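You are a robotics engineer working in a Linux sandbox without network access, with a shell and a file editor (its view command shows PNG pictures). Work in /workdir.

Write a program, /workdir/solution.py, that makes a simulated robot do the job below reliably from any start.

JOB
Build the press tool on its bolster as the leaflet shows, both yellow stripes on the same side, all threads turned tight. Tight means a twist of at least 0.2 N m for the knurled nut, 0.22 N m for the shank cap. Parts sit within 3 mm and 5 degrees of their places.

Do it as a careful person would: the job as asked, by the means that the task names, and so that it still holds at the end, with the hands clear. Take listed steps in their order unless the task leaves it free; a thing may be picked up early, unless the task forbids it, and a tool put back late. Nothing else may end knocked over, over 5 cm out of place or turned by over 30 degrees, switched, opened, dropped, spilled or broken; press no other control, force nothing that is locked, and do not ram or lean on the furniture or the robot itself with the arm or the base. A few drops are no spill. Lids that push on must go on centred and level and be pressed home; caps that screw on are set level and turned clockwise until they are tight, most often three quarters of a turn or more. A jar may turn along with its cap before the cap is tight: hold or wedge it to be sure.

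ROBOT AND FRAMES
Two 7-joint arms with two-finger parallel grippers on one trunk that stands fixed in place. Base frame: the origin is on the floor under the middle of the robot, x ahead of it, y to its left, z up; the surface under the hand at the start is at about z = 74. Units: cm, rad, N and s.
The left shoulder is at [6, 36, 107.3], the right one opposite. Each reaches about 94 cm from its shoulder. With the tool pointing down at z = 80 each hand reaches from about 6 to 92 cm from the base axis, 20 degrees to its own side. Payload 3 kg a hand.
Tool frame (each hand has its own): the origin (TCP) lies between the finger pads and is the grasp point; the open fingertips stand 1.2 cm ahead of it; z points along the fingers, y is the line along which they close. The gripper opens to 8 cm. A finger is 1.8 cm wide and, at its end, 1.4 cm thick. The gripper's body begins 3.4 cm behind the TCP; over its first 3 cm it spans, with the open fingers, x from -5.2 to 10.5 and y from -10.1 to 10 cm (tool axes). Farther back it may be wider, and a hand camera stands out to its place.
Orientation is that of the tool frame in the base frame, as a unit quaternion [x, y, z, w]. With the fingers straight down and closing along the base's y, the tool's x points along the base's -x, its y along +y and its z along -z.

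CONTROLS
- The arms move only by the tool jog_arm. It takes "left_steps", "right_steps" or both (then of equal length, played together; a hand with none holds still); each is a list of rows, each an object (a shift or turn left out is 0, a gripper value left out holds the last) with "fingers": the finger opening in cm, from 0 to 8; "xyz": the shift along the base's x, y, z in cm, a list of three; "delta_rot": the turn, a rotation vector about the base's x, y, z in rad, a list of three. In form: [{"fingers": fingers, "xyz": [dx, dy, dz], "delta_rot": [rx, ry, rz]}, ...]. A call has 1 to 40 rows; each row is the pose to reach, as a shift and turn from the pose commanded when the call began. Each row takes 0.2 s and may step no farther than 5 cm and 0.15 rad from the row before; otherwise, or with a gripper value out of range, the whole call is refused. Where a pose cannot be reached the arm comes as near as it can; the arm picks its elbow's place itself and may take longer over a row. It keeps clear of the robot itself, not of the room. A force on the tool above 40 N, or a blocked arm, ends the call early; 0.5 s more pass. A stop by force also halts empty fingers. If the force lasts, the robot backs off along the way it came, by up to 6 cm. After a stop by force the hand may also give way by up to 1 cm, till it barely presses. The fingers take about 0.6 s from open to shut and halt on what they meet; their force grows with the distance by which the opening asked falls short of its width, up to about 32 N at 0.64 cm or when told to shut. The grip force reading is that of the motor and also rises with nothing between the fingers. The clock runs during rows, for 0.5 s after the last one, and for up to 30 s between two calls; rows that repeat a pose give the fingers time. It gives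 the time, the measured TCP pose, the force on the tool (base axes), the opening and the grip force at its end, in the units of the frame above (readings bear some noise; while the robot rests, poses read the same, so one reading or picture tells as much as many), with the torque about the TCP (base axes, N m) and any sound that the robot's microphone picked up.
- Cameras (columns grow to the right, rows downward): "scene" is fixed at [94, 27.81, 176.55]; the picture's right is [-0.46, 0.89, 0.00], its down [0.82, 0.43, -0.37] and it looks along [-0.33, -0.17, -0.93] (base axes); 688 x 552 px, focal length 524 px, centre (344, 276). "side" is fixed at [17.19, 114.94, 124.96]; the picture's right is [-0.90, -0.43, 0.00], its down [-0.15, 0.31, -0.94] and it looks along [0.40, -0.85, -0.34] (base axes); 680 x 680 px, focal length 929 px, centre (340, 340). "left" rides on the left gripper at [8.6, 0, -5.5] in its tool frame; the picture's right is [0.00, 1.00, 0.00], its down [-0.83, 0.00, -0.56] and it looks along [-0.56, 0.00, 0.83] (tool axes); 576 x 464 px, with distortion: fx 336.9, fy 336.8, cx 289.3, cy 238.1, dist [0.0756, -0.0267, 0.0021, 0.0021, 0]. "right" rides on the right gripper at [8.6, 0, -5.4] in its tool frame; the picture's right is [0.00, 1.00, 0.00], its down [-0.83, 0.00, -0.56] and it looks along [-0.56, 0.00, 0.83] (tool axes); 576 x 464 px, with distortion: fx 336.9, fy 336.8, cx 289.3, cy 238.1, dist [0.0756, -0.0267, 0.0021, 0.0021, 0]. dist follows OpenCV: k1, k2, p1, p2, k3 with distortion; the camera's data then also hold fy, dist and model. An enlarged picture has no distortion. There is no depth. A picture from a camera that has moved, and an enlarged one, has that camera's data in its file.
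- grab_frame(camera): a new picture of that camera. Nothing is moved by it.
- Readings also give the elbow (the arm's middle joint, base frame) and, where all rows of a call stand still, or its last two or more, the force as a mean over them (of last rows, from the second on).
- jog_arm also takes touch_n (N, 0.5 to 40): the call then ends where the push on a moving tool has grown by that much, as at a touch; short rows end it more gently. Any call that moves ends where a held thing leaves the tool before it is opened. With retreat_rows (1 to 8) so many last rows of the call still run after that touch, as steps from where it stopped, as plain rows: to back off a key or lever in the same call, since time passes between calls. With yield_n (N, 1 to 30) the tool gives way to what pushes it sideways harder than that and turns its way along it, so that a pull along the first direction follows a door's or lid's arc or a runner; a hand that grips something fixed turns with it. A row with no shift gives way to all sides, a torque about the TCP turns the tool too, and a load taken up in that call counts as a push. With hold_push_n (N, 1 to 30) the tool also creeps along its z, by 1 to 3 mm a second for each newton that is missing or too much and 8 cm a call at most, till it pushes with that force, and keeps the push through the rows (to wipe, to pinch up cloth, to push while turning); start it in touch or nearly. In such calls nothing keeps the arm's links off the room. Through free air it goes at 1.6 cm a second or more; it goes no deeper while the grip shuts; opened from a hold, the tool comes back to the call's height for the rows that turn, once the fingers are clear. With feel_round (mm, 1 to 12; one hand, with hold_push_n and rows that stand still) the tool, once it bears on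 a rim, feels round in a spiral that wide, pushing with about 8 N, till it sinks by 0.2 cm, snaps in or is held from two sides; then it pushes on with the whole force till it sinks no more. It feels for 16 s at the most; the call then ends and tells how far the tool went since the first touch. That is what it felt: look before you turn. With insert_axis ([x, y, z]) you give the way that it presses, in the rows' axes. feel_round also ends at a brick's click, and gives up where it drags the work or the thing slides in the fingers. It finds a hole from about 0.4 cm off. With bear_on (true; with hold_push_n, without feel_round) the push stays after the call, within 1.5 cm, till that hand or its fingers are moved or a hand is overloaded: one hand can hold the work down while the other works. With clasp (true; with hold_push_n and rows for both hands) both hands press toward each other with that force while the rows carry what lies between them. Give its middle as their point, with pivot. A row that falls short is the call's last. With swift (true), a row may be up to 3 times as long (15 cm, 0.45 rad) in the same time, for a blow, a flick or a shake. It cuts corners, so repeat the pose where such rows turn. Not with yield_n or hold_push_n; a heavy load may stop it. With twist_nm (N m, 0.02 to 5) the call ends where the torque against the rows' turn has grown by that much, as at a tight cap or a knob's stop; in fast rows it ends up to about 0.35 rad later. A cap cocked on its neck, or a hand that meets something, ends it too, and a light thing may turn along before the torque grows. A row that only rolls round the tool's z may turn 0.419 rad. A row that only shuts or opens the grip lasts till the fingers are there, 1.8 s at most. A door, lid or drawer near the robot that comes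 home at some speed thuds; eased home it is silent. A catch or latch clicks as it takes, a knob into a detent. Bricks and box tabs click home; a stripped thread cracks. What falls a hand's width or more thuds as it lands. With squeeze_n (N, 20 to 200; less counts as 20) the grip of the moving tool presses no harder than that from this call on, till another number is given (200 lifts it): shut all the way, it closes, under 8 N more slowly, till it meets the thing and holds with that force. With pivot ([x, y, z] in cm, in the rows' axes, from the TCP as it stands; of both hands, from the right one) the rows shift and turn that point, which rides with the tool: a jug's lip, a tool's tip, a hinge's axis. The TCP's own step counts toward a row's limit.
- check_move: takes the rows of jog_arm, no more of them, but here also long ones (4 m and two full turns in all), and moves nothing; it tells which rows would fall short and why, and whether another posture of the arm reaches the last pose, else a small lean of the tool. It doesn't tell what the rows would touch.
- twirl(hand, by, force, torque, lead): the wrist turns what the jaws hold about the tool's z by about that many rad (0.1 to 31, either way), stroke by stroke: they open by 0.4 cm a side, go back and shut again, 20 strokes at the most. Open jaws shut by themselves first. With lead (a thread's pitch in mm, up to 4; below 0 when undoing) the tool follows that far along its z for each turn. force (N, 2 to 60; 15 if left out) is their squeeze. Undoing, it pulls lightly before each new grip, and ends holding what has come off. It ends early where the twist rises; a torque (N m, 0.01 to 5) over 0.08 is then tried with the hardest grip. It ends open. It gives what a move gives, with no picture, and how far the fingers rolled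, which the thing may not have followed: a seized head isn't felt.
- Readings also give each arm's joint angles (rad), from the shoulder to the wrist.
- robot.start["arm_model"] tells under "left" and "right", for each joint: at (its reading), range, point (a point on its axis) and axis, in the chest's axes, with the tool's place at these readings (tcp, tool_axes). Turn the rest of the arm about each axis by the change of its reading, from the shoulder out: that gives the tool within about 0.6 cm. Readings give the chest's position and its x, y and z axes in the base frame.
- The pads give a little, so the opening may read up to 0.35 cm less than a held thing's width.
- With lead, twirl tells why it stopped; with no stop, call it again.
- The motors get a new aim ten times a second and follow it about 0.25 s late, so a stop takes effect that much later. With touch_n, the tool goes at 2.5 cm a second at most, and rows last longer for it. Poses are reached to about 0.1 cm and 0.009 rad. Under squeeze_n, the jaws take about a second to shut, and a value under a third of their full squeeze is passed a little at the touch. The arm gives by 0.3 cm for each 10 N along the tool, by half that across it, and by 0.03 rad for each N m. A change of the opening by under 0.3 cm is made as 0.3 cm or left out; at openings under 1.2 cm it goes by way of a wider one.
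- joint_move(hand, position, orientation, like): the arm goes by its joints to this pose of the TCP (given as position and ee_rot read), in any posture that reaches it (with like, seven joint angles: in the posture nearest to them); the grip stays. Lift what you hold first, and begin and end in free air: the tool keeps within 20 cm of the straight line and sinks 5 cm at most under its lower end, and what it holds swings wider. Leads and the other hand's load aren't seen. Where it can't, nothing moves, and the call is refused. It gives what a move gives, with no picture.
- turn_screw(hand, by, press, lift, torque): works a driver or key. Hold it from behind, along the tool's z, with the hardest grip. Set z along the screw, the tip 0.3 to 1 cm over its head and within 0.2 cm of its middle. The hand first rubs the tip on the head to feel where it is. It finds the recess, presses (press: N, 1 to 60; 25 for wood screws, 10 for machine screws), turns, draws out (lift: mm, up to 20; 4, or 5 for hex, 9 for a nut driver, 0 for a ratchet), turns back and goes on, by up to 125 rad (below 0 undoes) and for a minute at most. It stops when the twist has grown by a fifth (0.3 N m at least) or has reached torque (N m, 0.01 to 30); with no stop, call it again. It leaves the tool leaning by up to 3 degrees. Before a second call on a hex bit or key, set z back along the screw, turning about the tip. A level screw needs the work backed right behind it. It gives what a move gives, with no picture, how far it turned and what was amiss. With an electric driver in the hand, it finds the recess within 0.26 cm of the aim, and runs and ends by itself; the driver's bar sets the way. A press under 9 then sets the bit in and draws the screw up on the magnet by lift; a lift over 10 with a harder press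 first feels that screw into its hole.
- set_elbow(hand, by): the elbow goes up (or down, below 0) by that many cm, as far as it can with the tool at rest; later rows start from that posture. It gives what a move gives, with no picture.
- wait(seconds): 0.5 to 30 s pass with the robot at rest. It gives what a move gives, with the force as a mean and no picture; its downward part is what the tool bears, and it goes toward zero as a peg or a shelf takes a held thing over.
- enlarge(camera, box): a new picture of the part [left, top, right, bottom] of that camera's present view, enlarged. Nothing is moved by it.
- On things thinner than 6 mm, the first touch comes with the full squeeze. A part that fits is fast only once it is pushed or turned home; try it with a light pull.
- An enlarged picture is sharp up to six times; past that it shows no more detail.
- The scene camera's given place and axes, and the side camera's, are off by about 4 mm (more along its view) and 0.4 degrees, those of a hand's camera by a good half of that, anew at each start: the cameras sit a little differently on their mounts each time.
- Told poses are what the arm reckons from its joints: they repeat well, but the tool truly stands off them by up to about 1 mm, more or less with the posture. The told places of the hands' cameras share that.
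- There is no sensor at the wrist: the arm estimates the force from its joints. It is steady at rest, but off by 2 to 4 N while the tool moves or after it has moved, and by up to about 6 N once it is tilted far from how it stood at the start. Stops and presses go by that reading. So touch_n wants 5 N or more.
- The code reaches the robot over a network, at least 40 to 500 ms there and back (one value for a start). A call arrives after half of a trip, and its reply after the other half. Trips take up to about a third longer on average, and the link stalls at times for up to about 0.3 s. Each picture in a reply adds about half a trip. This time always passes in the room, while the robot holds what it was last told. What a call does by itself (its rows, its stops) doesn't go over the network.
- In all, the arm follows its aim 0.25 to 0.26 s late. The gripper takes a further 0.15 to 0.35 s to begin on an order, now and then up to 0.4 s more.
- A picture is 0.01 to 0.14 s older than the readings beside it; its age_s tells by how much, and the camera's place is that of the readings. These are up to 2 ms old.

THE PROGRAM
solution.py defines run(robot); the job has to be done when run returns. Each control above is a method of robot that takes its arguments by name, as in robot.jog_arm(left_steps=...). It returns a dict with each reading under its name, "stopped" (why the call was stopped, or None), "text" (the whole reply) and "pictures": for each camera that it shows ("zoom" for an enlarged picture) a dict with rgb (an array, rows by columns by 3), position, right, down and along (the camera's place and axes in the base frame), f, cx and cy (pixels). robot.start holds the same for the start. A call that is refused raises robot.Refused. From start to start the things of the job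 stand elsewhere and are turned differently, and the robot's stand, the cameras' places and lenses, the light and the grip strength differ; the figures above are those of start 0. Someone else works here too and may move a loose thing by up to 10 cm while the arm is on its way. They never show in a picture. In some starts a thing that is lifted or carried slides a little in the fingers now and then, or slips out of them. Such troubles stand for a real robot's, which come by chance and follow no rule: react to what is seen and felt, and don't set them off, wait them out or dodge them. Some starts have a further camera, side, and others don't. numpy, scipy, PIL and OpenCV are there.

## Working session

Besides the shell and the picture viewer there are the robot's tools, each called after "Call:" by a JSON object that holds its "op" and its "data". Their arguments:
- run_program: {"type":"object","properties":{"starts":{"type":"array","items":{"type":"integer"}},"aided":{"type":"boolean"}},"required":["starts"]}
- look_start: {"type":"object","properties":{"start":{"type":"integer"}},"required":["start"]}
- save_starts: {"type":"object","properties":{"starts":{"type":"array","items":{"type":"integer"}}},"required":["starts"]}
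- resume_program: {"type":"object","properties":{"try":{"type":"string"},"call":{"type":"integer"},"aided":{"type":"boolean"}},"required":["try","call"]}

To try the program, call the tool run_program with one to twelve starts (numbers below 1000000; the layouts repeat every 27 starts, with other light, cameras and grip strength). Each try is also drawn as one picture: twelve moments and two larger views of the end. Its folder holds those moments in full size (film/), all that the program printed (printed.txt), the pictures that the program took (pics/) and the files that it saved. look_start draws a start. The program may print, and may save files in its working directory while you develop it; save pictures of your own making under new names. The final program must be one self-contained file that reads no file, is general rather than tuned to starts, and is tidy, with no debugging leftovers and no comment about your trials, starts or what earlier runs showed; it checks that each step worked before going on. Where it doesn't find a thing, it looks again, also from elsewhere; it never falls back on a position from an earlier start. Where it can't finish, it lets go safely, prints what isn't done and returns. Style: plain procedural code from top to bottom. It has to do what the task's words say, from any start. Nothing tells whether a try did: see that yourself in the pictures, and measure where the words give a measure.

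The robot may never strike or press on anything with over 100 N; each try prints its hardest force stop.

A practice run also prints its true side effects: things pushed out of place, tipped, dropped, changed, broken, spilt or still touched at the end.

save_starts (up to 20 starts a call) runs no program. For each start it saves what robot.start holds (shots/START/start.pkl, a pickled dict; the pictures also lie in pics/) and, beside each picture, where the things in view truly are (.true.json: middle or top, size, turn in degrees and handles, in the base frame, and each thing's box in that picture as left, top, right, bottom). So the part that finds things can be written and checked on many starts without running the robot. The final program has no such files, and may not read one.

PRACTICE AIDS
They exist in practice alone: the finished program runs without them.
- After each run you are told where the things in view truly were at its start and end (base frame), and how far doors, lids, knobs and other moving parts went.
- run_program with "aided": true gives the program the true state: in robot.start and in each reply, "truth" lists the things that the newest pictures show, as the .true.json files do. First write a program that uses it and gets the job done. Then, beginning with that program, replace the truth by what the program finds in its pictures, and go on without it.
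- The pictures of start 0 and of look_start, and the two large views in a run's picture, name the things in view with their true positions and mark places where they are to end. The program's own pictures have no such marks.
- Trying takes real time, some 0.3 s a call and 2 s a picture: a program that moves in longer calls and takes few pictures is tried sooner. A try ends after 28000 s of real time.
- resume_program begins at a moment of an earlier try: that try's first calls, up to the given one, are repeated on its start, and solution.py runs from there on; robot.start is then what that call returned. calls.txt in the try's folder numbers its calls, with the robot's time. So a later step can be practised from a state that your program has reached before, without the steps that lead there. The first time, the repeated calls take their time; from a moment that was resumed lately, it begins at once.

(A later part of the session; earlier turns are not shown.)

```bash
cd /workdir && ls && cat src/1_shapes.py
```

```text
__pycache__
build.py
dbg.py
dev.py
dm_left0.pkl
e1.py
e2.py
e3.py
ex.py
finger.pkl
geo.py
geo1.py
geo2.py
geo3.py
geo4.py
geo5.py
geo6.py
lib.py
mont.py
mounts.pkl
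pics
runq.sh
runs
shots
solution.py
src
st.pkl
start0
state_a.pkl
state_a2.pkl
t_col.py
t_held.py
t_plan.py
v
vis0.py
"""Builds the press tool on its bolster, step by step as the leaflet shows.

Lengths are in cm and angles in rad. A pose is a 4 x 4 matrix in the robot's base frame; the
frame of a part has its origin in the middle of the part's underside.
"""
from types import SimpleNamespace

import cv2
import numpy as np
from numpy.linalg import inv, norm
from scipy import ndimage
from scipy.spatial.transform import Rotation


# ---------------------------------------------------------------- poses

def turn(vector):
    return Rotation.from_rotvec(vector).as_matrix()


def frame(position=(0, 0, 0), rotation=None):
    pose = np.eye(4)
    pose[:3, 3] = position
    if rotation is not None:
        pose[:3, :3] = rotation
    return pose


def level(x, y, z, yaw=0.0):
    return frame((x, y, z), turn((0, 0, yaw)))


def nudge(change):
    return frame(change[:3], turn(change[3:]))


def shifted(pose, shift):
    return frame(shift) @ pose


def raised(pose, height):
    return shifted(pose, (0, 0, height))


def carry(pose, points):
    return np.asarray(points, float) @ pose[:3, :3].T + pose[:3, 3]


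def turn_between(a, b):
    """The rotation vector, in base axes, that takes pose a to pose b."""
    return Rotation.from_matrix(b[:3, :3] @ a[:3, :3].T).as_rotvec()


def yaw_of(pose):
    return np.arctan2(pose[1, 0], pose[0, 0])


def wrap(angle):
    return (angle + np.pi) % (2 * np.pi) - np.pi


def grid(*axes):
    return np.stack(np.meshgrid(*axes, indexing="ij"), -1).reshape(-1, len(axes))


def span(half, step):
    count = int(round(half / step))
    return np.arange(-count, count + 1) * step


# ---------------------------------------------------------------- the parts

def rod(radius, foot, top, chamfer, x=0.0, y=0.0):
    return "rod", x, y, radius, radius, radius, foot, top, chamfer


def bore(radius, foot, top, chamfer, x=0.0, y=0.0):
    return "bore", x, y, radius, radius, radius, foot, top, chamfer


def slab(length, width, corner, foot, top, chamfer, x=0.0, y=0.0):
    return "slab", x, y, length / 2, width / 2, corner, foot, top, chamfer


SIDES = (-1, 1)
PILLAR_X, PIN_X, STUD_Y, DOWEL_Y, THICK_Y, THIN_Y = 6.8, 2.7, 0.6, -1.6, 0.9, -1.2


def pin_bores(top, chamfer, xs=(-PIN_X, PIN_X)):
    return [bore(radius, 0, top, chamfer, x, y) for x in xs for radius, y in ((0.435, STUD_Y), (0.515, DOWEL_Y))]


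def punch_bores(thick, thin, top, chamfer):
    return [bore(thick, 0, top, chamfer, 0, THICK_Y), bore(thin, 0, top, chamfer, 0, THIN_Y)]


SHAPES = {
    "bolster": [slab(18, 9, 0.8, 0, 2.4, 0.08)] + punch_bores(0.78, 0.38, 2.4, 0.1) + [
        piece for s in SIDES for piece in (
            rod(1.5, 2.3, 3.8, 0.1, s * PILLAR_X), bore(0.795, 0.8, 3.8, 0.155, s * PILLAR_X),
            rod(0.4, 2.275, 7.0, 0.125, s * PIN_X, STUD_Y), bore(0.5, 0.8, 2.4, 0.1, s * PIN_X, DOWEL_Y))],
    "rack": [slab(24, 5.5, 0.3, 0, 2.8, 0.08)],
    "dowel": [rod(0.5, 0, 4.6, 0.15)],
    "die plate": [slab(7.6, 5.6, 0.3, 0, 1.4, 0.06)] + pin_bores(1.4, 0.09) + punch_bores(1.12, 0.72, 1.4, 0.06),
    "large button": [rod(1.1, 0, 1.4, 0.1), bore(0.71, 0, 1.4, 0.03)],
    "small button": [rod(0.7, 0, 1.4, 0.1), bore(0.31, 0, 1.4, 0.03)],
    "guide": [slab(2.2, 5.6, 0.3, 0, 0.8, 0.06)] + pin_bores(0.8, 0.11, xs=(0,)),
    "stripper": [slab(7.6, 5.6, 0.3, 0, 1.0, 0.06)] + pin_bores(1.0, 0.13) + punch_bores(0.74, 0.34, 1.0, 0.13),
    "nut": [rod(1.21, 0, 1.3, 0.08), bore(0.41, 0, 1.3, 0.07)],
    "pillar": [rod(0.8, 0, 11.4, 0.25)],
    "spring": [rod(1.4, 0, 5.0, 0.12), bore(0.845, 0, 5.0, 0.12)],
    "punch plate": [slab(17.2, 5.2, 1.0, 0, 1.6, 0.1), rod(2.2, 1.44, 2.8, 0.16)] + punch_bores(0.71, 0.31, 2.8, 0.13)
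    + [bore(0.82, 0, 1.6, 0.0, s * PILLAR_X) for s in SIDES],
    "thick punch": [rod(0.7, 0, 7.1, 0.08), rod(0.95, 7.0, 7.8, 0.06)],
    "thin punch": [rod(0.3, 0, 7.1, 0.08), rod(0.6, 7.0, 7.8, 0.06)],
    "cap": [rod(2.7, 0, 2.6, 0.12), rod(1.25, 2.45, 5.4, 0.15)],
}
ROUND = {kind for kind, shape in SHAPES.items() if shape[0][0] == "rod"}
HEIGHT = {kind: max(piece[7] for piece in shape) for kind, shape in SHAPES.items()}
RADIUS = {kind: max(piece[3] if kind in ROUND else np.hypot(piece[3], piece[4]) for piece in shape)
          for kind, shape in SHAPES.items()}


def outside_outline(piece, points):
    """How far the points lie outside the piece's outline as seen from above (below 0: inside)."""
    _, x, y, half_x, half_y, corner = piece[:6]
    dx = np.abs(points[..., 0] - x) - half_x + corner
    dy = np.abs(points[..., 1] - y) - half_y + corner
    return np.hypot(np.maximum(dx, 0), np.maximum(dy, 0)) + np.minimum(np.maximum(dx, dy), 0) - corner


def depth_inside(shape, points):
    """How far the points lie inside the shape (below 0: outside)."""
    solid = np.full(points.shape[:-1], np.inf)
    hollow = solid.copy()
    for piece in shape:
        foot, top, chamfer = piece[6:]
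        side = outside_outline(piece, points)
        end = np.maximum(foot - points[..., 2], points[..., 2] - top)
        if piece[0] == "bore":
            hollow = np.minimum(hollow, np.maximum(side - np.clip(end + chamfer, 0, chamfer), end - 0.1))
        else:
            solid = np.minimum(solid, np.maximum(np.maximum(side, end), (side + end + chamfer) * 0.707))
    return -np.maximum(solid, -hollow)


def lines(segments, spacing):
    """Points along straight segments, and the segments' directions there."""
    points, directions = [], []
    for a, b in np.asarray(segments, float):
        count = max(3, int(norm(b - a) / spacing))
        points.append(np.linspace(a, b, count))
        directions.append(np.tile((b - a) / norm(b - a), (count, 1)))
    return np.vstack(points), np.vstack(directions)


def rim(piece, grow, z):
    """Points and directions of the edge that runs round a piece at the height z."""
    kind, x, y, half_x, half_y, corner = piece[:6]
    if kind == "slab":
        a, b = half_x - corner, half_y - corner
        segments = [[(x - a, y + s * (half_y + grow), z), (x + a, y + s * (half_y + grow), z)] for s in SIDES]
        segments += [[(x + s * (half_x + grow), y - b, z), (x + s * (half_x + grow), y + b, z)] for s in SIDES]
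        return lines(segments, 0.25 + half_x / 40)
    angle = np.linspace(0, 2 * np.pi, int(20 + 14 * half_x), endpoint=False)
    cos, sin, zero = np.cos(angle), np.sin(angle), np.zeros(len(angle))
    return np.c_[x + (half_x + grow) * cos, y + (half_x + grow) * sin, zero + z], np.c_[-sin, cos, zero]


def edges_of(shape, eye):
    """All edges of a shape, with the outlines that its rods show toward the eye."""
    found = []
    for piece in shape:
        kind, x, y, radius, _, _, foot, top, chamfer = piece
        if kind == "bore":
            levels = {(chamfer, top), (0, top - chamfer)}
        else:
            levels = {(-chamfer, top), (0, top - chamfer), (0, foot + chamfer)}
        found += [rim(piece, grow, z) for grow, z in sorted(levels)]
        if kind == "rod":
            facing = np.arctan2(eye[1] - y, eye[0] - x)
            spread = np.arccos(min(1.0, radius / (np.hypot(eye[0] - x, eye[1] - y) + 1e-9)))
            flanks = [(x + radius * np.cos(facing + s * spread), y + radius * np.sin(facing + s * spread))
                      for s in SIDES]
            found.append(lines([[(*at, foot + chamfer + 0.1), (*at, top - chamfer - 0.1)] for at in flanks], 0.2))
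    return np.vstack([part[0] for part in found]), np.vstack([part[1] for part in found])


def face_points(kind):
    """Points on the upper faces of a part, clear of its edges."""
    found = []
    for piece in SHAPES[kind]:
        if piece[0] != "bore":
            _, x, y, half_x, half_y, _, _, top, _ = piece
            points = grid(x + np.linspace(-half_x, half_x, 15), y + np.linspace(-half_y, half_y, 15), [top - 0.3])
            on_face = (depth_inside(SHAPES[kind], points) > 0.12) & (depth_inside(SHAPES[kind], points + (0, 0, 0.4)) < 0)
            found.append(points[on_face] + (0, 0, 0.3))
    return np.vstack(found)


# The leaflet's steps: each part, and its place in the bolster's frame.
STEPS = (
    [("dowel", (s * PIN_X, DOWEL_Y, 0.8)) for s in SIDES]
    + [("die plate", (0, 0, 2.4)), ("large button", (0, THICK_Y, 2.4)), ("small button", (0, THIN_Y, 2.4))]
    + [("guide", (s * PIN_X, 0, 3.8)) for s in SIDES] + [("stripper", (0, 0, 4.6))]
    + [("nut", (s * PIN_X, STUD_Y, 5.6)) for s in SIDES]
    + [("pillar", (s * PILLAR_X, 0, 0.8)) for s in SIDES] + [("spring", (s * PILLAR_X, 0, 3.8)) for s in SIDES]
    + [("punch plate", (0, 0, 8.8)), ("thick punch", (0, THICK_Y, 4.6)), ("thin punch", (0, THIN_Y, 4.6))]
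    + [("cap", (0, 0, 10.4))])
```

```bash
cd /workdir && cat src/2_fit.py src/3_arm.py
```

```text
# ---------------------------------------------------------------- fitting shapes to pictures

RAY_STEPS = np.r_[0.04, 0.08, 0.14, 0.22, np.arange(0.35, 4, 0.2), np.arange(4, 14, 0.35)]


def as_view(picture, correction=np.eye(4)):
    """An enlarged picture with its camera's corrected pose."""
    axes = Rotation.from_matrix(np.c_[picture["right"], picture["down"], picture["along"]]).as_matrix()
    rgb = np.asarray(picture["rgb"])
    return SimpleNamespace(
        rgb=rgb, camera=frame(picture["position"], axes) @ correction, f=picture["f"],
        centre=np.array([picture["cx"] - 0.5, picture["cy"] - 0.5]), size=np.array(rgb.shape[1::-1]),
        tones=cv2.GaussianBlur(20 * np.sqrt(rgb.astype(np.float32) + 8), (0, 0), 0.8))


def project(view, points):
    local = (points - view.camera[:3, 3]) @ view.camera[:3, :3]
    return local[..., :2] / np.maximum(local[..., 2:], 0.1) * view.f + view.centre


def in_picture(view, pixels, border=4):
    return ((pixels > border) & (pixels < view.size - 1 - border)).all(-1)


def pixels_per_cm(view, point):
    return view.f / norm(point - view.camera[:3, 3])


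def sample(image, pixels):
    pixels = pixels.astype(np.float32)
    return cv2.remap(image, pixels[..., 0], pixels[..., 1], cv2.INTER_LINEAR, borderMode=cv2.BORDER_REPLICATE)


def hidden(shape, points, eye):
    """Which points the shape hides from the eye, all given in the shape's frame."""
    rays = (eye - points) / norm(eye - points, axis=1, keepdims=True)
    marched = points[:, None] + rays[:, None] * RAY_STEPS[:, None]
    low = np.min([(p[1] - p[3], p[2] - p[4], p[6]) for p in shape], 0)
    high = np.max([(p[1] + p[3], p[2] + p[4], p[7]) for p in shape], 0)
    near = ((marched > low) & (marched < high)).all(-1)
    blocked = np.zeros(near.shape, bool)
    blocked[near] = depth_inside(shape, marched[near]) > 0.008
    return blocked.any(1)


def visible_edges(shape, pose, view, others=()):
    """The shape's edges (in its own frame) that nothing hides. others holds (shape, pose) pairs."""
    points, directions = edges_of(shape, carry(inv(pose), view.camera[:3, 3]))
    for other, other_pose in [(shape, pose), *others]:
        into = inv(other_pose)
        seen = ~hidden(other, carry(into @ pose, points), carry(into, view.camera[:3, 3]))
        points, directions = points[seen], directions[seen]
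    return points, directions


def project_edges(view, pose, edges):
    """The pixels of edge points, and the edges' normals in the picture."""
    pixels = project(view, carry(pose, edges[0]))
    along = project(view, carry(pose, edges[0] + 0.01 * edges[1])) - pixels
    along /= norm(along, axis=1, keepdims=True) + 1e-12
    return pixels, along[:, ::-1] * (1, -1)


def strength_of(gradient):
    return np.clip((gradient - 1.5) / (gradient + 3), 0, 1)


def snap(view, pixels, normals, reach):
    """For each point, the offset along its normal to a clear edge nearby, and that edge's strength."""
    steps = np.arange(-int(reach) - 3, int(reach) + 4)
    across = pixels[:, None] + normals[:, None] * steps[:, None]
    along = normals[:, None, ::-1] * (1, -1)
    profile = sum(sample(view.tones, across + along * t) for t in range(-2, 3)) / 5
    gradient = norm(profile[:, 2:] - profile[:, :-2], axis=2) / 2
    before, here, after = gradient[:, :-2], gradient[:, 1:-1], gradient[:, 2:]
    peak = (here >= before) & (here > after)
    offset = steps[2:-2] + peak * 0.5 * (before - after) / np.minimum(before - 2 * here + after, -1e-6)
    strength = peak * strength_of(here) * in_picture(view, pixels)[:, None]
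    best = np.arange(len(pixels)), (strength * np.exp(-0.5 * (offset / (0.6 * reach)) ** 2)).argmax(1)
    return offset[best], strength[best]


def settle(sights, pose, axes, slack, first_reach=0.15):
    """Draws a pose onto the pictures' edges. sights holds (view, edges) pairs; slack tells how far
    the pose may be off along and about the given axes. Gives the pose and how well the edges bear it out."""
    sights = [(view, edges) for view, edges in sights if len(edges[0])]
    change, seen, borne = np.zeros(6), 0, 0.0
    local, stiffness = inv(axes) @ pose, np.diag(1 / np.square(slack))
    for reach in first_reach * np.array([1, 1, 0.6, 0.6, 0.35, 0.35, 0.2, 0.2, 0.2]):
        pose = axes @ nudge(change) @ local
        hessian, pull, seen, borne = stiffness.copy(), -stiffness @ change, 0, 0.0
        probes = [axes @ nudge(change + 1e-5 * unit) @ local for unit in np.eye(6)]
        for view, edges in sights:
            pixels, normals = project_edges(view, pose, edges)
            reach_px = max(2.0, reach * pixels_per_cm(view, pose[:3, 3]))
            offset, strength = snap(view, pixels, normals, reach_px)
            weight = 0.4 * strength / (1 + (offset / (0.5 * reach_px)) ** 2) / (1 + (reach_px / 6) ** 2)
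            slope = np.stack([((project(view, carry(probe, edges[0])) - pixels) * normals).sum(1) / 1e-5
                              for probe in probes], 1)
            hessian += slope.T @ (slope * weight[:, None])
            pull += slope.T @ (weight * offset)
            seen += in_picture(view, pixels).sum()
            borne += (np.minimum(2 * strength, 1) * np.exp(-0.5 * (offset / max(1.2, 0.5 * reach_px)) ** 2)).sum()
        change = change + np.linalg.solve(hessian, pull)
    return axes @ nudge(change) @ local, borne / max(seen, 25)


def edge_maps(view, blur):
    """For each of eight directions, how clearly the picture shows an edge across it within blur pixels."""
    dx, dy = cv2.Sobel(view.tones, cv2.CV_32F, 1, 0) / 8, cv2.Sobel(view.tones, cv2.CV_32F, 0, 1) / 8
    a = cv2.blur((dx * dx - dy * dy).sum(2), (3, 3))
    b = cv2.blur((2 * dx * dy).sum(2), (3, 3))
    size = 2 * int(np.ceil(blur)) + 1
    disc = cv2.getStructuringElement(cv2.MORPH_ELLIPSE, (size, size))
    maps = []
    for angle in np.arange(8) * np.pi / 4:
        aligned = np.float32(np.cos(angle)) * a + np.float32(np.sin(angle)) * b
        across = np.maximum(aligned - 0.6 * np.hypot(a, b), 0) / 0.4
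        maps.append(cv2.blur(cv2.dilate(strength_of(np.sqrt(across)), disc), (size, size)))
    return np.pad(np.array(maps), ((0, 0), (1, 1), (1, 1)), constant_values=0.1)


def score_shifts(view, maps, pose, edges, shifts):
    """How well the picture's edge maps bear out the edges, for each shift of the pose."""
    if len(edges[0]) == 0:
        return np.zeros(len(shifts))
    keep = np.linspace(0, len(edges[0]) - 1, min(len(edges[0]), 240)).astype(int)
    _, normals = project_edges(view, pose, (edges[0][keep], edges[1][keep]))
    sector = np.rint(np.arctan2(normals[:, 1], normals[:, 0]) / np.pi * 8).astype(int) % 8
    pixels = project(view, carry(pose, edges[0][keep]) + shifts[:, None])
    pixels = np.clip(np.rint(pixels).astype(int) + 1, 0, view.size + 1)
    return maps[sector, pixels[..., 1], pixels[..., 0]].mean(1)


def search(view, tries, shifts, step):
    """Tries each (pose, edges) pair at each shift, and gives the poses with their scores, best first."""
    maps = edge_maps(view, 0.5 * step * pixels_per_cm(view, tries[0][0][:3, 3]))
    results = []
    for pose, edges in tries:
        scores = score_shifts(view, maps, pose, edges, shifts)
        results.append((scores.max(), shifted(pose, shifts[scores.argmax()])))
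    return sorted(results, key=lambda result: -result[0])


def fit_standing(kind, pose, views, doubt, yaw_doubt, others=(), z_slack=0.1):
    """Finds an upright part within doubt of the pose and within yaw_doubt of its yaw."""
    shape = SHAPES[kind]
    yaw_doubt = 0 if kind in ROUND else yaw_doubt
    step = max(0.06, doubt / 16, yaw_doubt * RADIUS[kind] / 30)
    tries = [pose @ level(0, 0, 0, yaw) for yaw in span(yaw_doubt, 1.5 * step / RADIUS[kind])]
    if yaw_doubt < 0.3:
        edges = visible_edges(shape, pose, views[0], others)
        tries = [(turned, edges) for turned in tries]
    else:
        tries = [(turned, visible_edges(shape, turned, views[0], others)) for turned in tries]
    results = search(views[0], tries, grid(span(doubt, step), span(doubt, step), [0]), step)
    seeds = [results[0][1]] + [found for _, found in results if abs(wrap(yaw_of(found) - yaw_of(results[0][1]))) > 1][:1]
    slack = np.array([1, 1, z_slack, 0.003, 0.003, 1e-5 if kind in ROUND else 0.1])
    fits = []
    for found in seeds:
        for reach in (2 * step, 0.1):
            sights = [(view, visible_edges(shape, found, view, others)) for view in views]
            found, support = settle(sights, found, frame(found[:3, 3]), slack, reach)
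        fits.append((found, support))
    return max(fits, key=lambda fit: fit[1])


# ---------------------------------------------------------------- the arms

HANDS = ("left", "right")
SIDE_OF = {"left": 1, "right": -1}
POINT_DOWN = np.diag([-1.0, 1.0, -1.0])
ROLL_MIDDLE = 0.785

rig = SimpleNamespace(robot=None, readings=None, shoulder={}, mount={}, correction={}, lens={})


def order(control, **arguments):
    reply = getattr(rig.robot, control)(**arguments)
    _CALLS[0] += 1  #D
    if "left_position" in reply:
        rig.readings = reply
    return reply


def reading(hand, name):
    return np.array(rig.readings[f"{hand}_{name}"])


def tool_pose(hand):
    return frame(reading(hand, "position"), Rotation.from_quat(reading(hand, "ee_rot")).as_matrix())


def camera_pose(picture):
    axes = np.c_[picture["right"], picture["down"], picture["along"]]
    return frame(picture["position"], Rotation.from_matrix(axes).as_matrix())


def set_up(robot):
    rig.robot, rig.readings = robot, robot.start
    for hand in HANDS:
        rig.shoulder[hand] = np.add(robot.start["chest position"], robot.start["arm_model"][hand]["point"][0])
        rig.lens[hand] = robot.start["pictures"][hand]
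        rig.mount[hand] = inv(tool_pose(hand)) @ camera_pose(rig.lens[hand])
        rig.correction[hand] = np.eye(4)
    rig.lens["scene"] = robot.start["pictures"]["scene"]
    rig.correction["scene"] = np.eye(4)


def hand_pose(position, yaw, tilt=0.0):
    """A tool pose. The camera is on the side opposite to the yaw; tilt swings the fingers away from it."""
    return frame(position, turn((0, 0, yaw)) @ turn((0, -tilt, 0)) @ POINT_DOWN)


def bearing(hand, position):
    """The direction in which a place lies from the hand's shoulder."""
    return np.arctan2(position[1] - rig.shoulder[hand][1], position[0] - rig.shoulder[hand][0])


def lean_and_yaw(hand, pose):
    """Splits the tool's orientation into a lean and a yaw, counted the way the wrist can roll."""
    axis = np.cross((0, 0, -1), pose[:3, 2])
    lean = axis / (norm(axis) + 1e-12) * np.arctan2(norm(axis), -pose[2, 2])
    middle = bearing(hand, pose[:3, 3]) - SIDE_OF[hand] * ROLL_MIDDLE
    return lean, middle + wrap(yaw_of(turn(-lean) @ pose[:3, :3] @ POINT_DOWN) - middle)


def path_between(hand, start, goal, stride):
    (lean_a, yaw_a), (lean_b, yaw_b) = lean_and_yaw(hand, start), lean_and_yaw(hand, goal)
    swing = np.hypot(norm(lean_b - lean_a), yaw_b - yaw_a)
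    count = int(max(1, np.ceil(norm(goal[:3, 3] - start[:3, 3]) / stride), np.ceil(swing / 0.13)))
    return [frame(start[:3, 3] + share * (goal[:3, 3] - start[:3, 3]),
                  turn(lean_a + share * (lean_b - lean_a)) @ turn((0, 0, yaw_a + share * (yaw_b - yaw_a))) @ POINT_DOWN)
            for share in np.arange(1, count + 1) / count]


def move(hand, *goals, stride=4.0, fingers=None, **options):
    """Takes the tool through the goals in straight lines. Gives why it was stopped, or None."""
    path = [tool_pose(hand)]
    for goal in goals:
        path += path_between(hand, path[-1], goal, stride)
    start = path.pop(0)
    while path:
        rows = []
        while path and len(rows) < 40 and norm(turn_between(start, path[0])) < 2.9:
            pose = path.pop(0)
            rows.append({"xyz": (pose[:3, 3] - start[:3, 3]).tolist(), "delta_rot": turn_between(start, pose).tolist()})
        if fingers is not None:
            rows[0]["fingers"] = float(fingers)
        stopped = order("jog_arm", **{f"{hand}_steps": rows}, **options)["stopped"]
        if stopped:
            return stopped
        start = tool_pose(hand)
    return None


def miss(hand, goal):
    """How far the tool is from the goal; a rad counts as 10 cm."""
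    pose = tool_pose(hand)
    return max(norm(goal[:3, 3] - pose[:3, 3]), 10 * norm(turn_between(pose, goal)))


def trim(hand, goal, within=0.03):
    for _ in range(3):
        if miss(hand, goal) > within:
            move(hand, goal)


def set_fingers(hand, opening, **options):
    order("jog_arm", **{f"{hand}_steps": [{"fingers": float(opening)}]}, **options)
```

```bash
cd /workdir && cat src/4_look.py src/6_plan.py
```

```text
# ---------------------------------------------------------------- looking

FINGER_EDGES = np.array([
    [[0.889, 0.940, -0.500], [0.882, 0.943, 0.850]], [[0.887, 1.435, -0.499], [0.886, 1.422, 0.851]],
    [[0.758, 0.101, 1.054], [0.773, 1.251, 1.068]], [[-0.866, 0.080, -0.544], [-0.873, 0.680, -0.557]],
    [[0.750, 0.800, -0.594], [-0.750, 0.798, -0.597]], [[-0.895, 0.849, -0.692], [-0.990, 1.388, -1.606]],
    [[0.920, 1.606, -0.691], [0.985, 2.282, -1.810]]])


def look(camera, point, radius):
    """An enlarged view of what lies within the radius of the point."""
    lens = rig.lens[camera]
    pose = camera_pose(lens) if camera == "scene" else tool_pose(camera) @ rig.mount[camera]
    local = carry(inv(pose @ rig.correction[camera]), point)
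    size = np.array(lens["rgb"].shape[1::-1])
    matrix = np.array([[lens["f"], 0, lens["cx"]], [0, lens.get("fy", lens["f"]), lens["cy"]], [0, 0, 1]])
    middle = cv2.projectPoints(local[None], np.zeros(3), np.zeros(3), matrix, lens.get("dist", np.zeros(5)))[0].ravel()
    half = size * np.clip(lens["f"] * radius / max(local[2], 1) / size[1], 1 / 12, 1 / 2)
    middle = np.clip(middle, half, size - half)
    picture = order("enlarge", camera=camera, box=np.rint(np.r_[middle - half, middle + half]).astype(int).tolist())
    view = as_view(picture["pictures"]["zoom"], rig.correction[camera])
    if camera != "scene":
        view.tool = view.camera @ inv(rig.mount[camera] @ rig.correction[camera])
    return view


def calibrate(hand):
    """Finds how the hand's camera truly sits, from where it sees the fingers."""
    sights = []
    for opening in (2.5, 8.0):
        set_fingers(hand, opening)
        order("wait", seconds=0.5)
        half = reading(hand, "gripper_width") / 2
        for side in SIDES:
            view = look(hand, carry(tool_pose(hand), (0.3, side * (half + 1), 0)), 2.2)
            sights.append((view, lines((FINGER_EDGES + (0, half, 0)) * (1, side, 1), 0.08)))
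    tool = view.tool
    shifts = grid(span(0.96, 0.08), span(0.8, 0.08), span(0.96, 0.08)) @ tool[:3, :3].T
    scores = sum(score_shifts(view, edge_maps(view, 6), tool, edges, shifts) for view, edges in sights)
    fingers = shifted(tool, shifts[scores.argmax()])
    for reach in (0.08, 0.04):
        fingers, support = settle(sights, fingers, fingers @ inv(tool) @ view.camera, [1, 1, 1, 0.004, 0.004, 0.004], reach)
    rig.correction[hand] = inv(rig.mount[hand]) @ inv(fingers) @ view.camera
    return support


# ---------------------------------------------------------------- planning grips

# For each kind: the TCP's height over the part's foot, and the widths at which the fingers can take it,
# by the turn of the tool against the part.
GRIPS = {
    "dowel": (4.0, {0: 1.0}), "die plate": (1.32, {0: 5.6, np.pi: 5.6}),
    "large button": (1.8, {0: 2.2}), "small button": (1.8, {0: 1.4}),
    "guide": (1.3, {0: 5.6, np.pi: 5.6, np.pi / 2: 2.2, -np.pi / 2: 2.2}),
    "stripper": (1.3, {0: 5.6, np.pi: 5.6}), "nut": (1.4, {0: 2.42}), "pillar": (10.3, {0: 1.6}),
    "spring": (5.3, {0: 2.8}), "punch plate": (1.35, {0: 5.2, np.pi: 5.2}),
    "thick punch": (8.28, {0: 1.9}), "thin punch": (8.28, {0: 1.2}), "cap": (2.5, {0: 5.4}),
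}
THREADED = {"nut": 0.2, "cap": 0.22}
TILTS = np.radians([0, 6, -6, 12, -12, 18, -18, 24, -24, 30, -30])
YAWS = np.arange(36) * np.pi / 18
TIP, PAD_HALF = 1.2, 0.88
WRIST_BEHIND, WRIST_ASIDE, ARM_LENGTH = 20.7, 8.8, 71.94
PLAY = 0.6


def box_points(xs, ys, zs):
    """Points on the surface of a box."""
    points = grid(*[np.linspace(low, high, int(np.ceil((high - low) / step)) + 1)
                    for (low, high), step in ((xs, 0.6), (ys, 0.6), (zs, 1.5))])
    return points[((points == points.min(0)) | (points == points.max(0))).any(1)]


HAND_POINTS = np.vstack([
    box_points((-1.8, 1.8), (-10.1, 10.1), (-8.5, -3.4)), box_points((-2.9, 2.9), (-10.1, 10.1), (-10, -8.5)),
    box_points((-5.2, -1.8), (-1.8, 1.8), (-9, -4.5)), box_points((4.5, 7.3), (-1.0, 1.0), (-8.5, -7.0)),
    box_points((7.3, 10.6), (-1.7, 1.7), (-7.7, -4.5))])
FINGER_POINTS = np.vstack([box_points((-0.9, 0.9), (0, 1.45), (-0.6, TIP)), box_points((-1.05, 1.05), (0.8, 2.7), (-3.4, -1.2))])


def wrist_of(hand, pose):
    """Where the middle of the wrist is when the tool has this pose."""
    hub = carry(pose, (0, 0, -WRIST_BEHIND))
    toward = rig.shoulder[hand] - hub
    toward -= pose[:3, 2] * (toward @ pose[:3, 2])
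    return hub + WRIST_ASIDE * toward / norm(toward)


def strain(hand, pose):
    """How near the arm is to its limits in this pose; infinite if it is beyond them."""
    spare = ARM_LENGTH - norm(wrist_of(hand, pose) - rig.shoulder[hand])
    roll = abs(lean_and_yaw(hand, pose)[1] - bearing(hand, pose[:3, 3]) + SIDE_OF[hand] * ROLL_MIDDLE)
    if spare < 0.35 or roll > 2.7:
        return np.inf
    return 0.5 * max(0, 2.5 - spare) ** 2 + 4 * max(0, roll - 1.8) ** 2 + 0.03 * roll


def room_for(points, radii, things):
    """The least gap between spheres and the table or the things, taken as solid down to the table."""
    gap = (points[:, 2] - radii).min() - bench.height
    for thing in things:
        local = carry(inv(thing.pose), points)
        near = (local[:, 2] - radii < HEIGHT[thing.kind] + 2) & (norm(local[:, :2], axis=1) - radii < RADIUS[thing.kind] + 2)
        for piece in SHAPES[thing.kind] if near.any() else ():
            if piece[0] != "bore":
                side, over = outside_outline(piece, local[near]), local[near, 2] - piece[7]
                distance = np.hypot(np.maximum(side, 0), np.maximum(over, 0)) + np.minimum(np.maximum(side, over), 0)
                gap = min(gap, (distance - radii[near]).min())
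    return gap


def cost_of(hand, pose, opening, things):
    """How awkward and cramped the tool pose is; infinite if it is out of reach or meets something."""
    cost = strain(hand, pose) + strain(hand, raised(pose, 14)) / 4
    if cost == np.inf:
        return cost
    fingers = carry(pose, np.vstack([(FINGER_POINTS + (0, opening / 2, 0)) * (1, side, 1) for side in SIDES]))
    if room_for(fingers + (0, 0, 0.2), np.zeros(len(fingers)), things) < 0.2:
        return np.inf
    wrist = wrist_of(hand, pose)
    forearm = (rig.shoulder[hand] - wrist) / norm(rig.shoulder[hand] - wrist)
    links = np.vstack([carry(pose, [(0, 0, -z) for z in (14.5, 18, 22)]), wrist + np.outer([0, 5, 10], forearm)])
    points = np.vstack([fingers + (0, 0, 1.2), carry(pose, HAND_POINTS), links])
    gap = room_for(points, np.r_[np.zeros(len(points) - 6), 5.0, 5.5, 5.5, 6.0, 6.0, 6.0], things)
    return cost + 3 * max(0, 1.2 - gap) ** 2 if gap > 0.2 else np.inf


def grips_of(kind, tilt):
    """The ways to hold a part with that tilt: the tool's pose in the part's frame, and the width."""
    height, widths = GRIPS[kind]
    if height < 2 or "punch" in kind:
        height += TIP * (np.cos(tilt) - 1) + PAD_HALF * abs(np.sin(tilt))
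    return [(hand_pose((0, 0, height), yaw, tilt), width) for yaw, width in widths.items()]


def best_turn(hand, kind, pose, grip, width, things):
    """The cheapest tool pose for a grip on a part, and its cost. A round part may be met from any side."""
    poses = [pose @ level(0, 0, 0, yaw) @ grip for yaw in (YAWS if kind in ROUND else [0])]
    costs = [cost_of(hand, tool, min(8, width + 2 * PLAY), things) for tool in poses]
    return min(costs), poses[int(np.argmin(costs))]


def plan_carry(kind, start, goal, things, upright=False):
    """The best way for one hand to take a part from the start to the goal, or None."""
    best = None
    for tilt in TILTS[:1] if upright else TILTS:
        for hand in HANDS:
            for grip, width in grips_of(kind, tilt):
                cost = 12 * abs(tilt)
                if best and cost >= best.cost:
                    return best
                take_cost, take = best_turn(hand, kind, start, grip, width, things)
                if take_cost < np.inf:
                    put_cost, put = best_turn(hand, kind, goal, grip, width, things)
                    cost += take_cost + put_cost
                    if cost < (best.cost if best else np.inf):
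                        best = SimpleNamespace(hand=hand, width=width, take=take, put=put, goal=goal, tilt=tilt, cost=cost)
    return best
```

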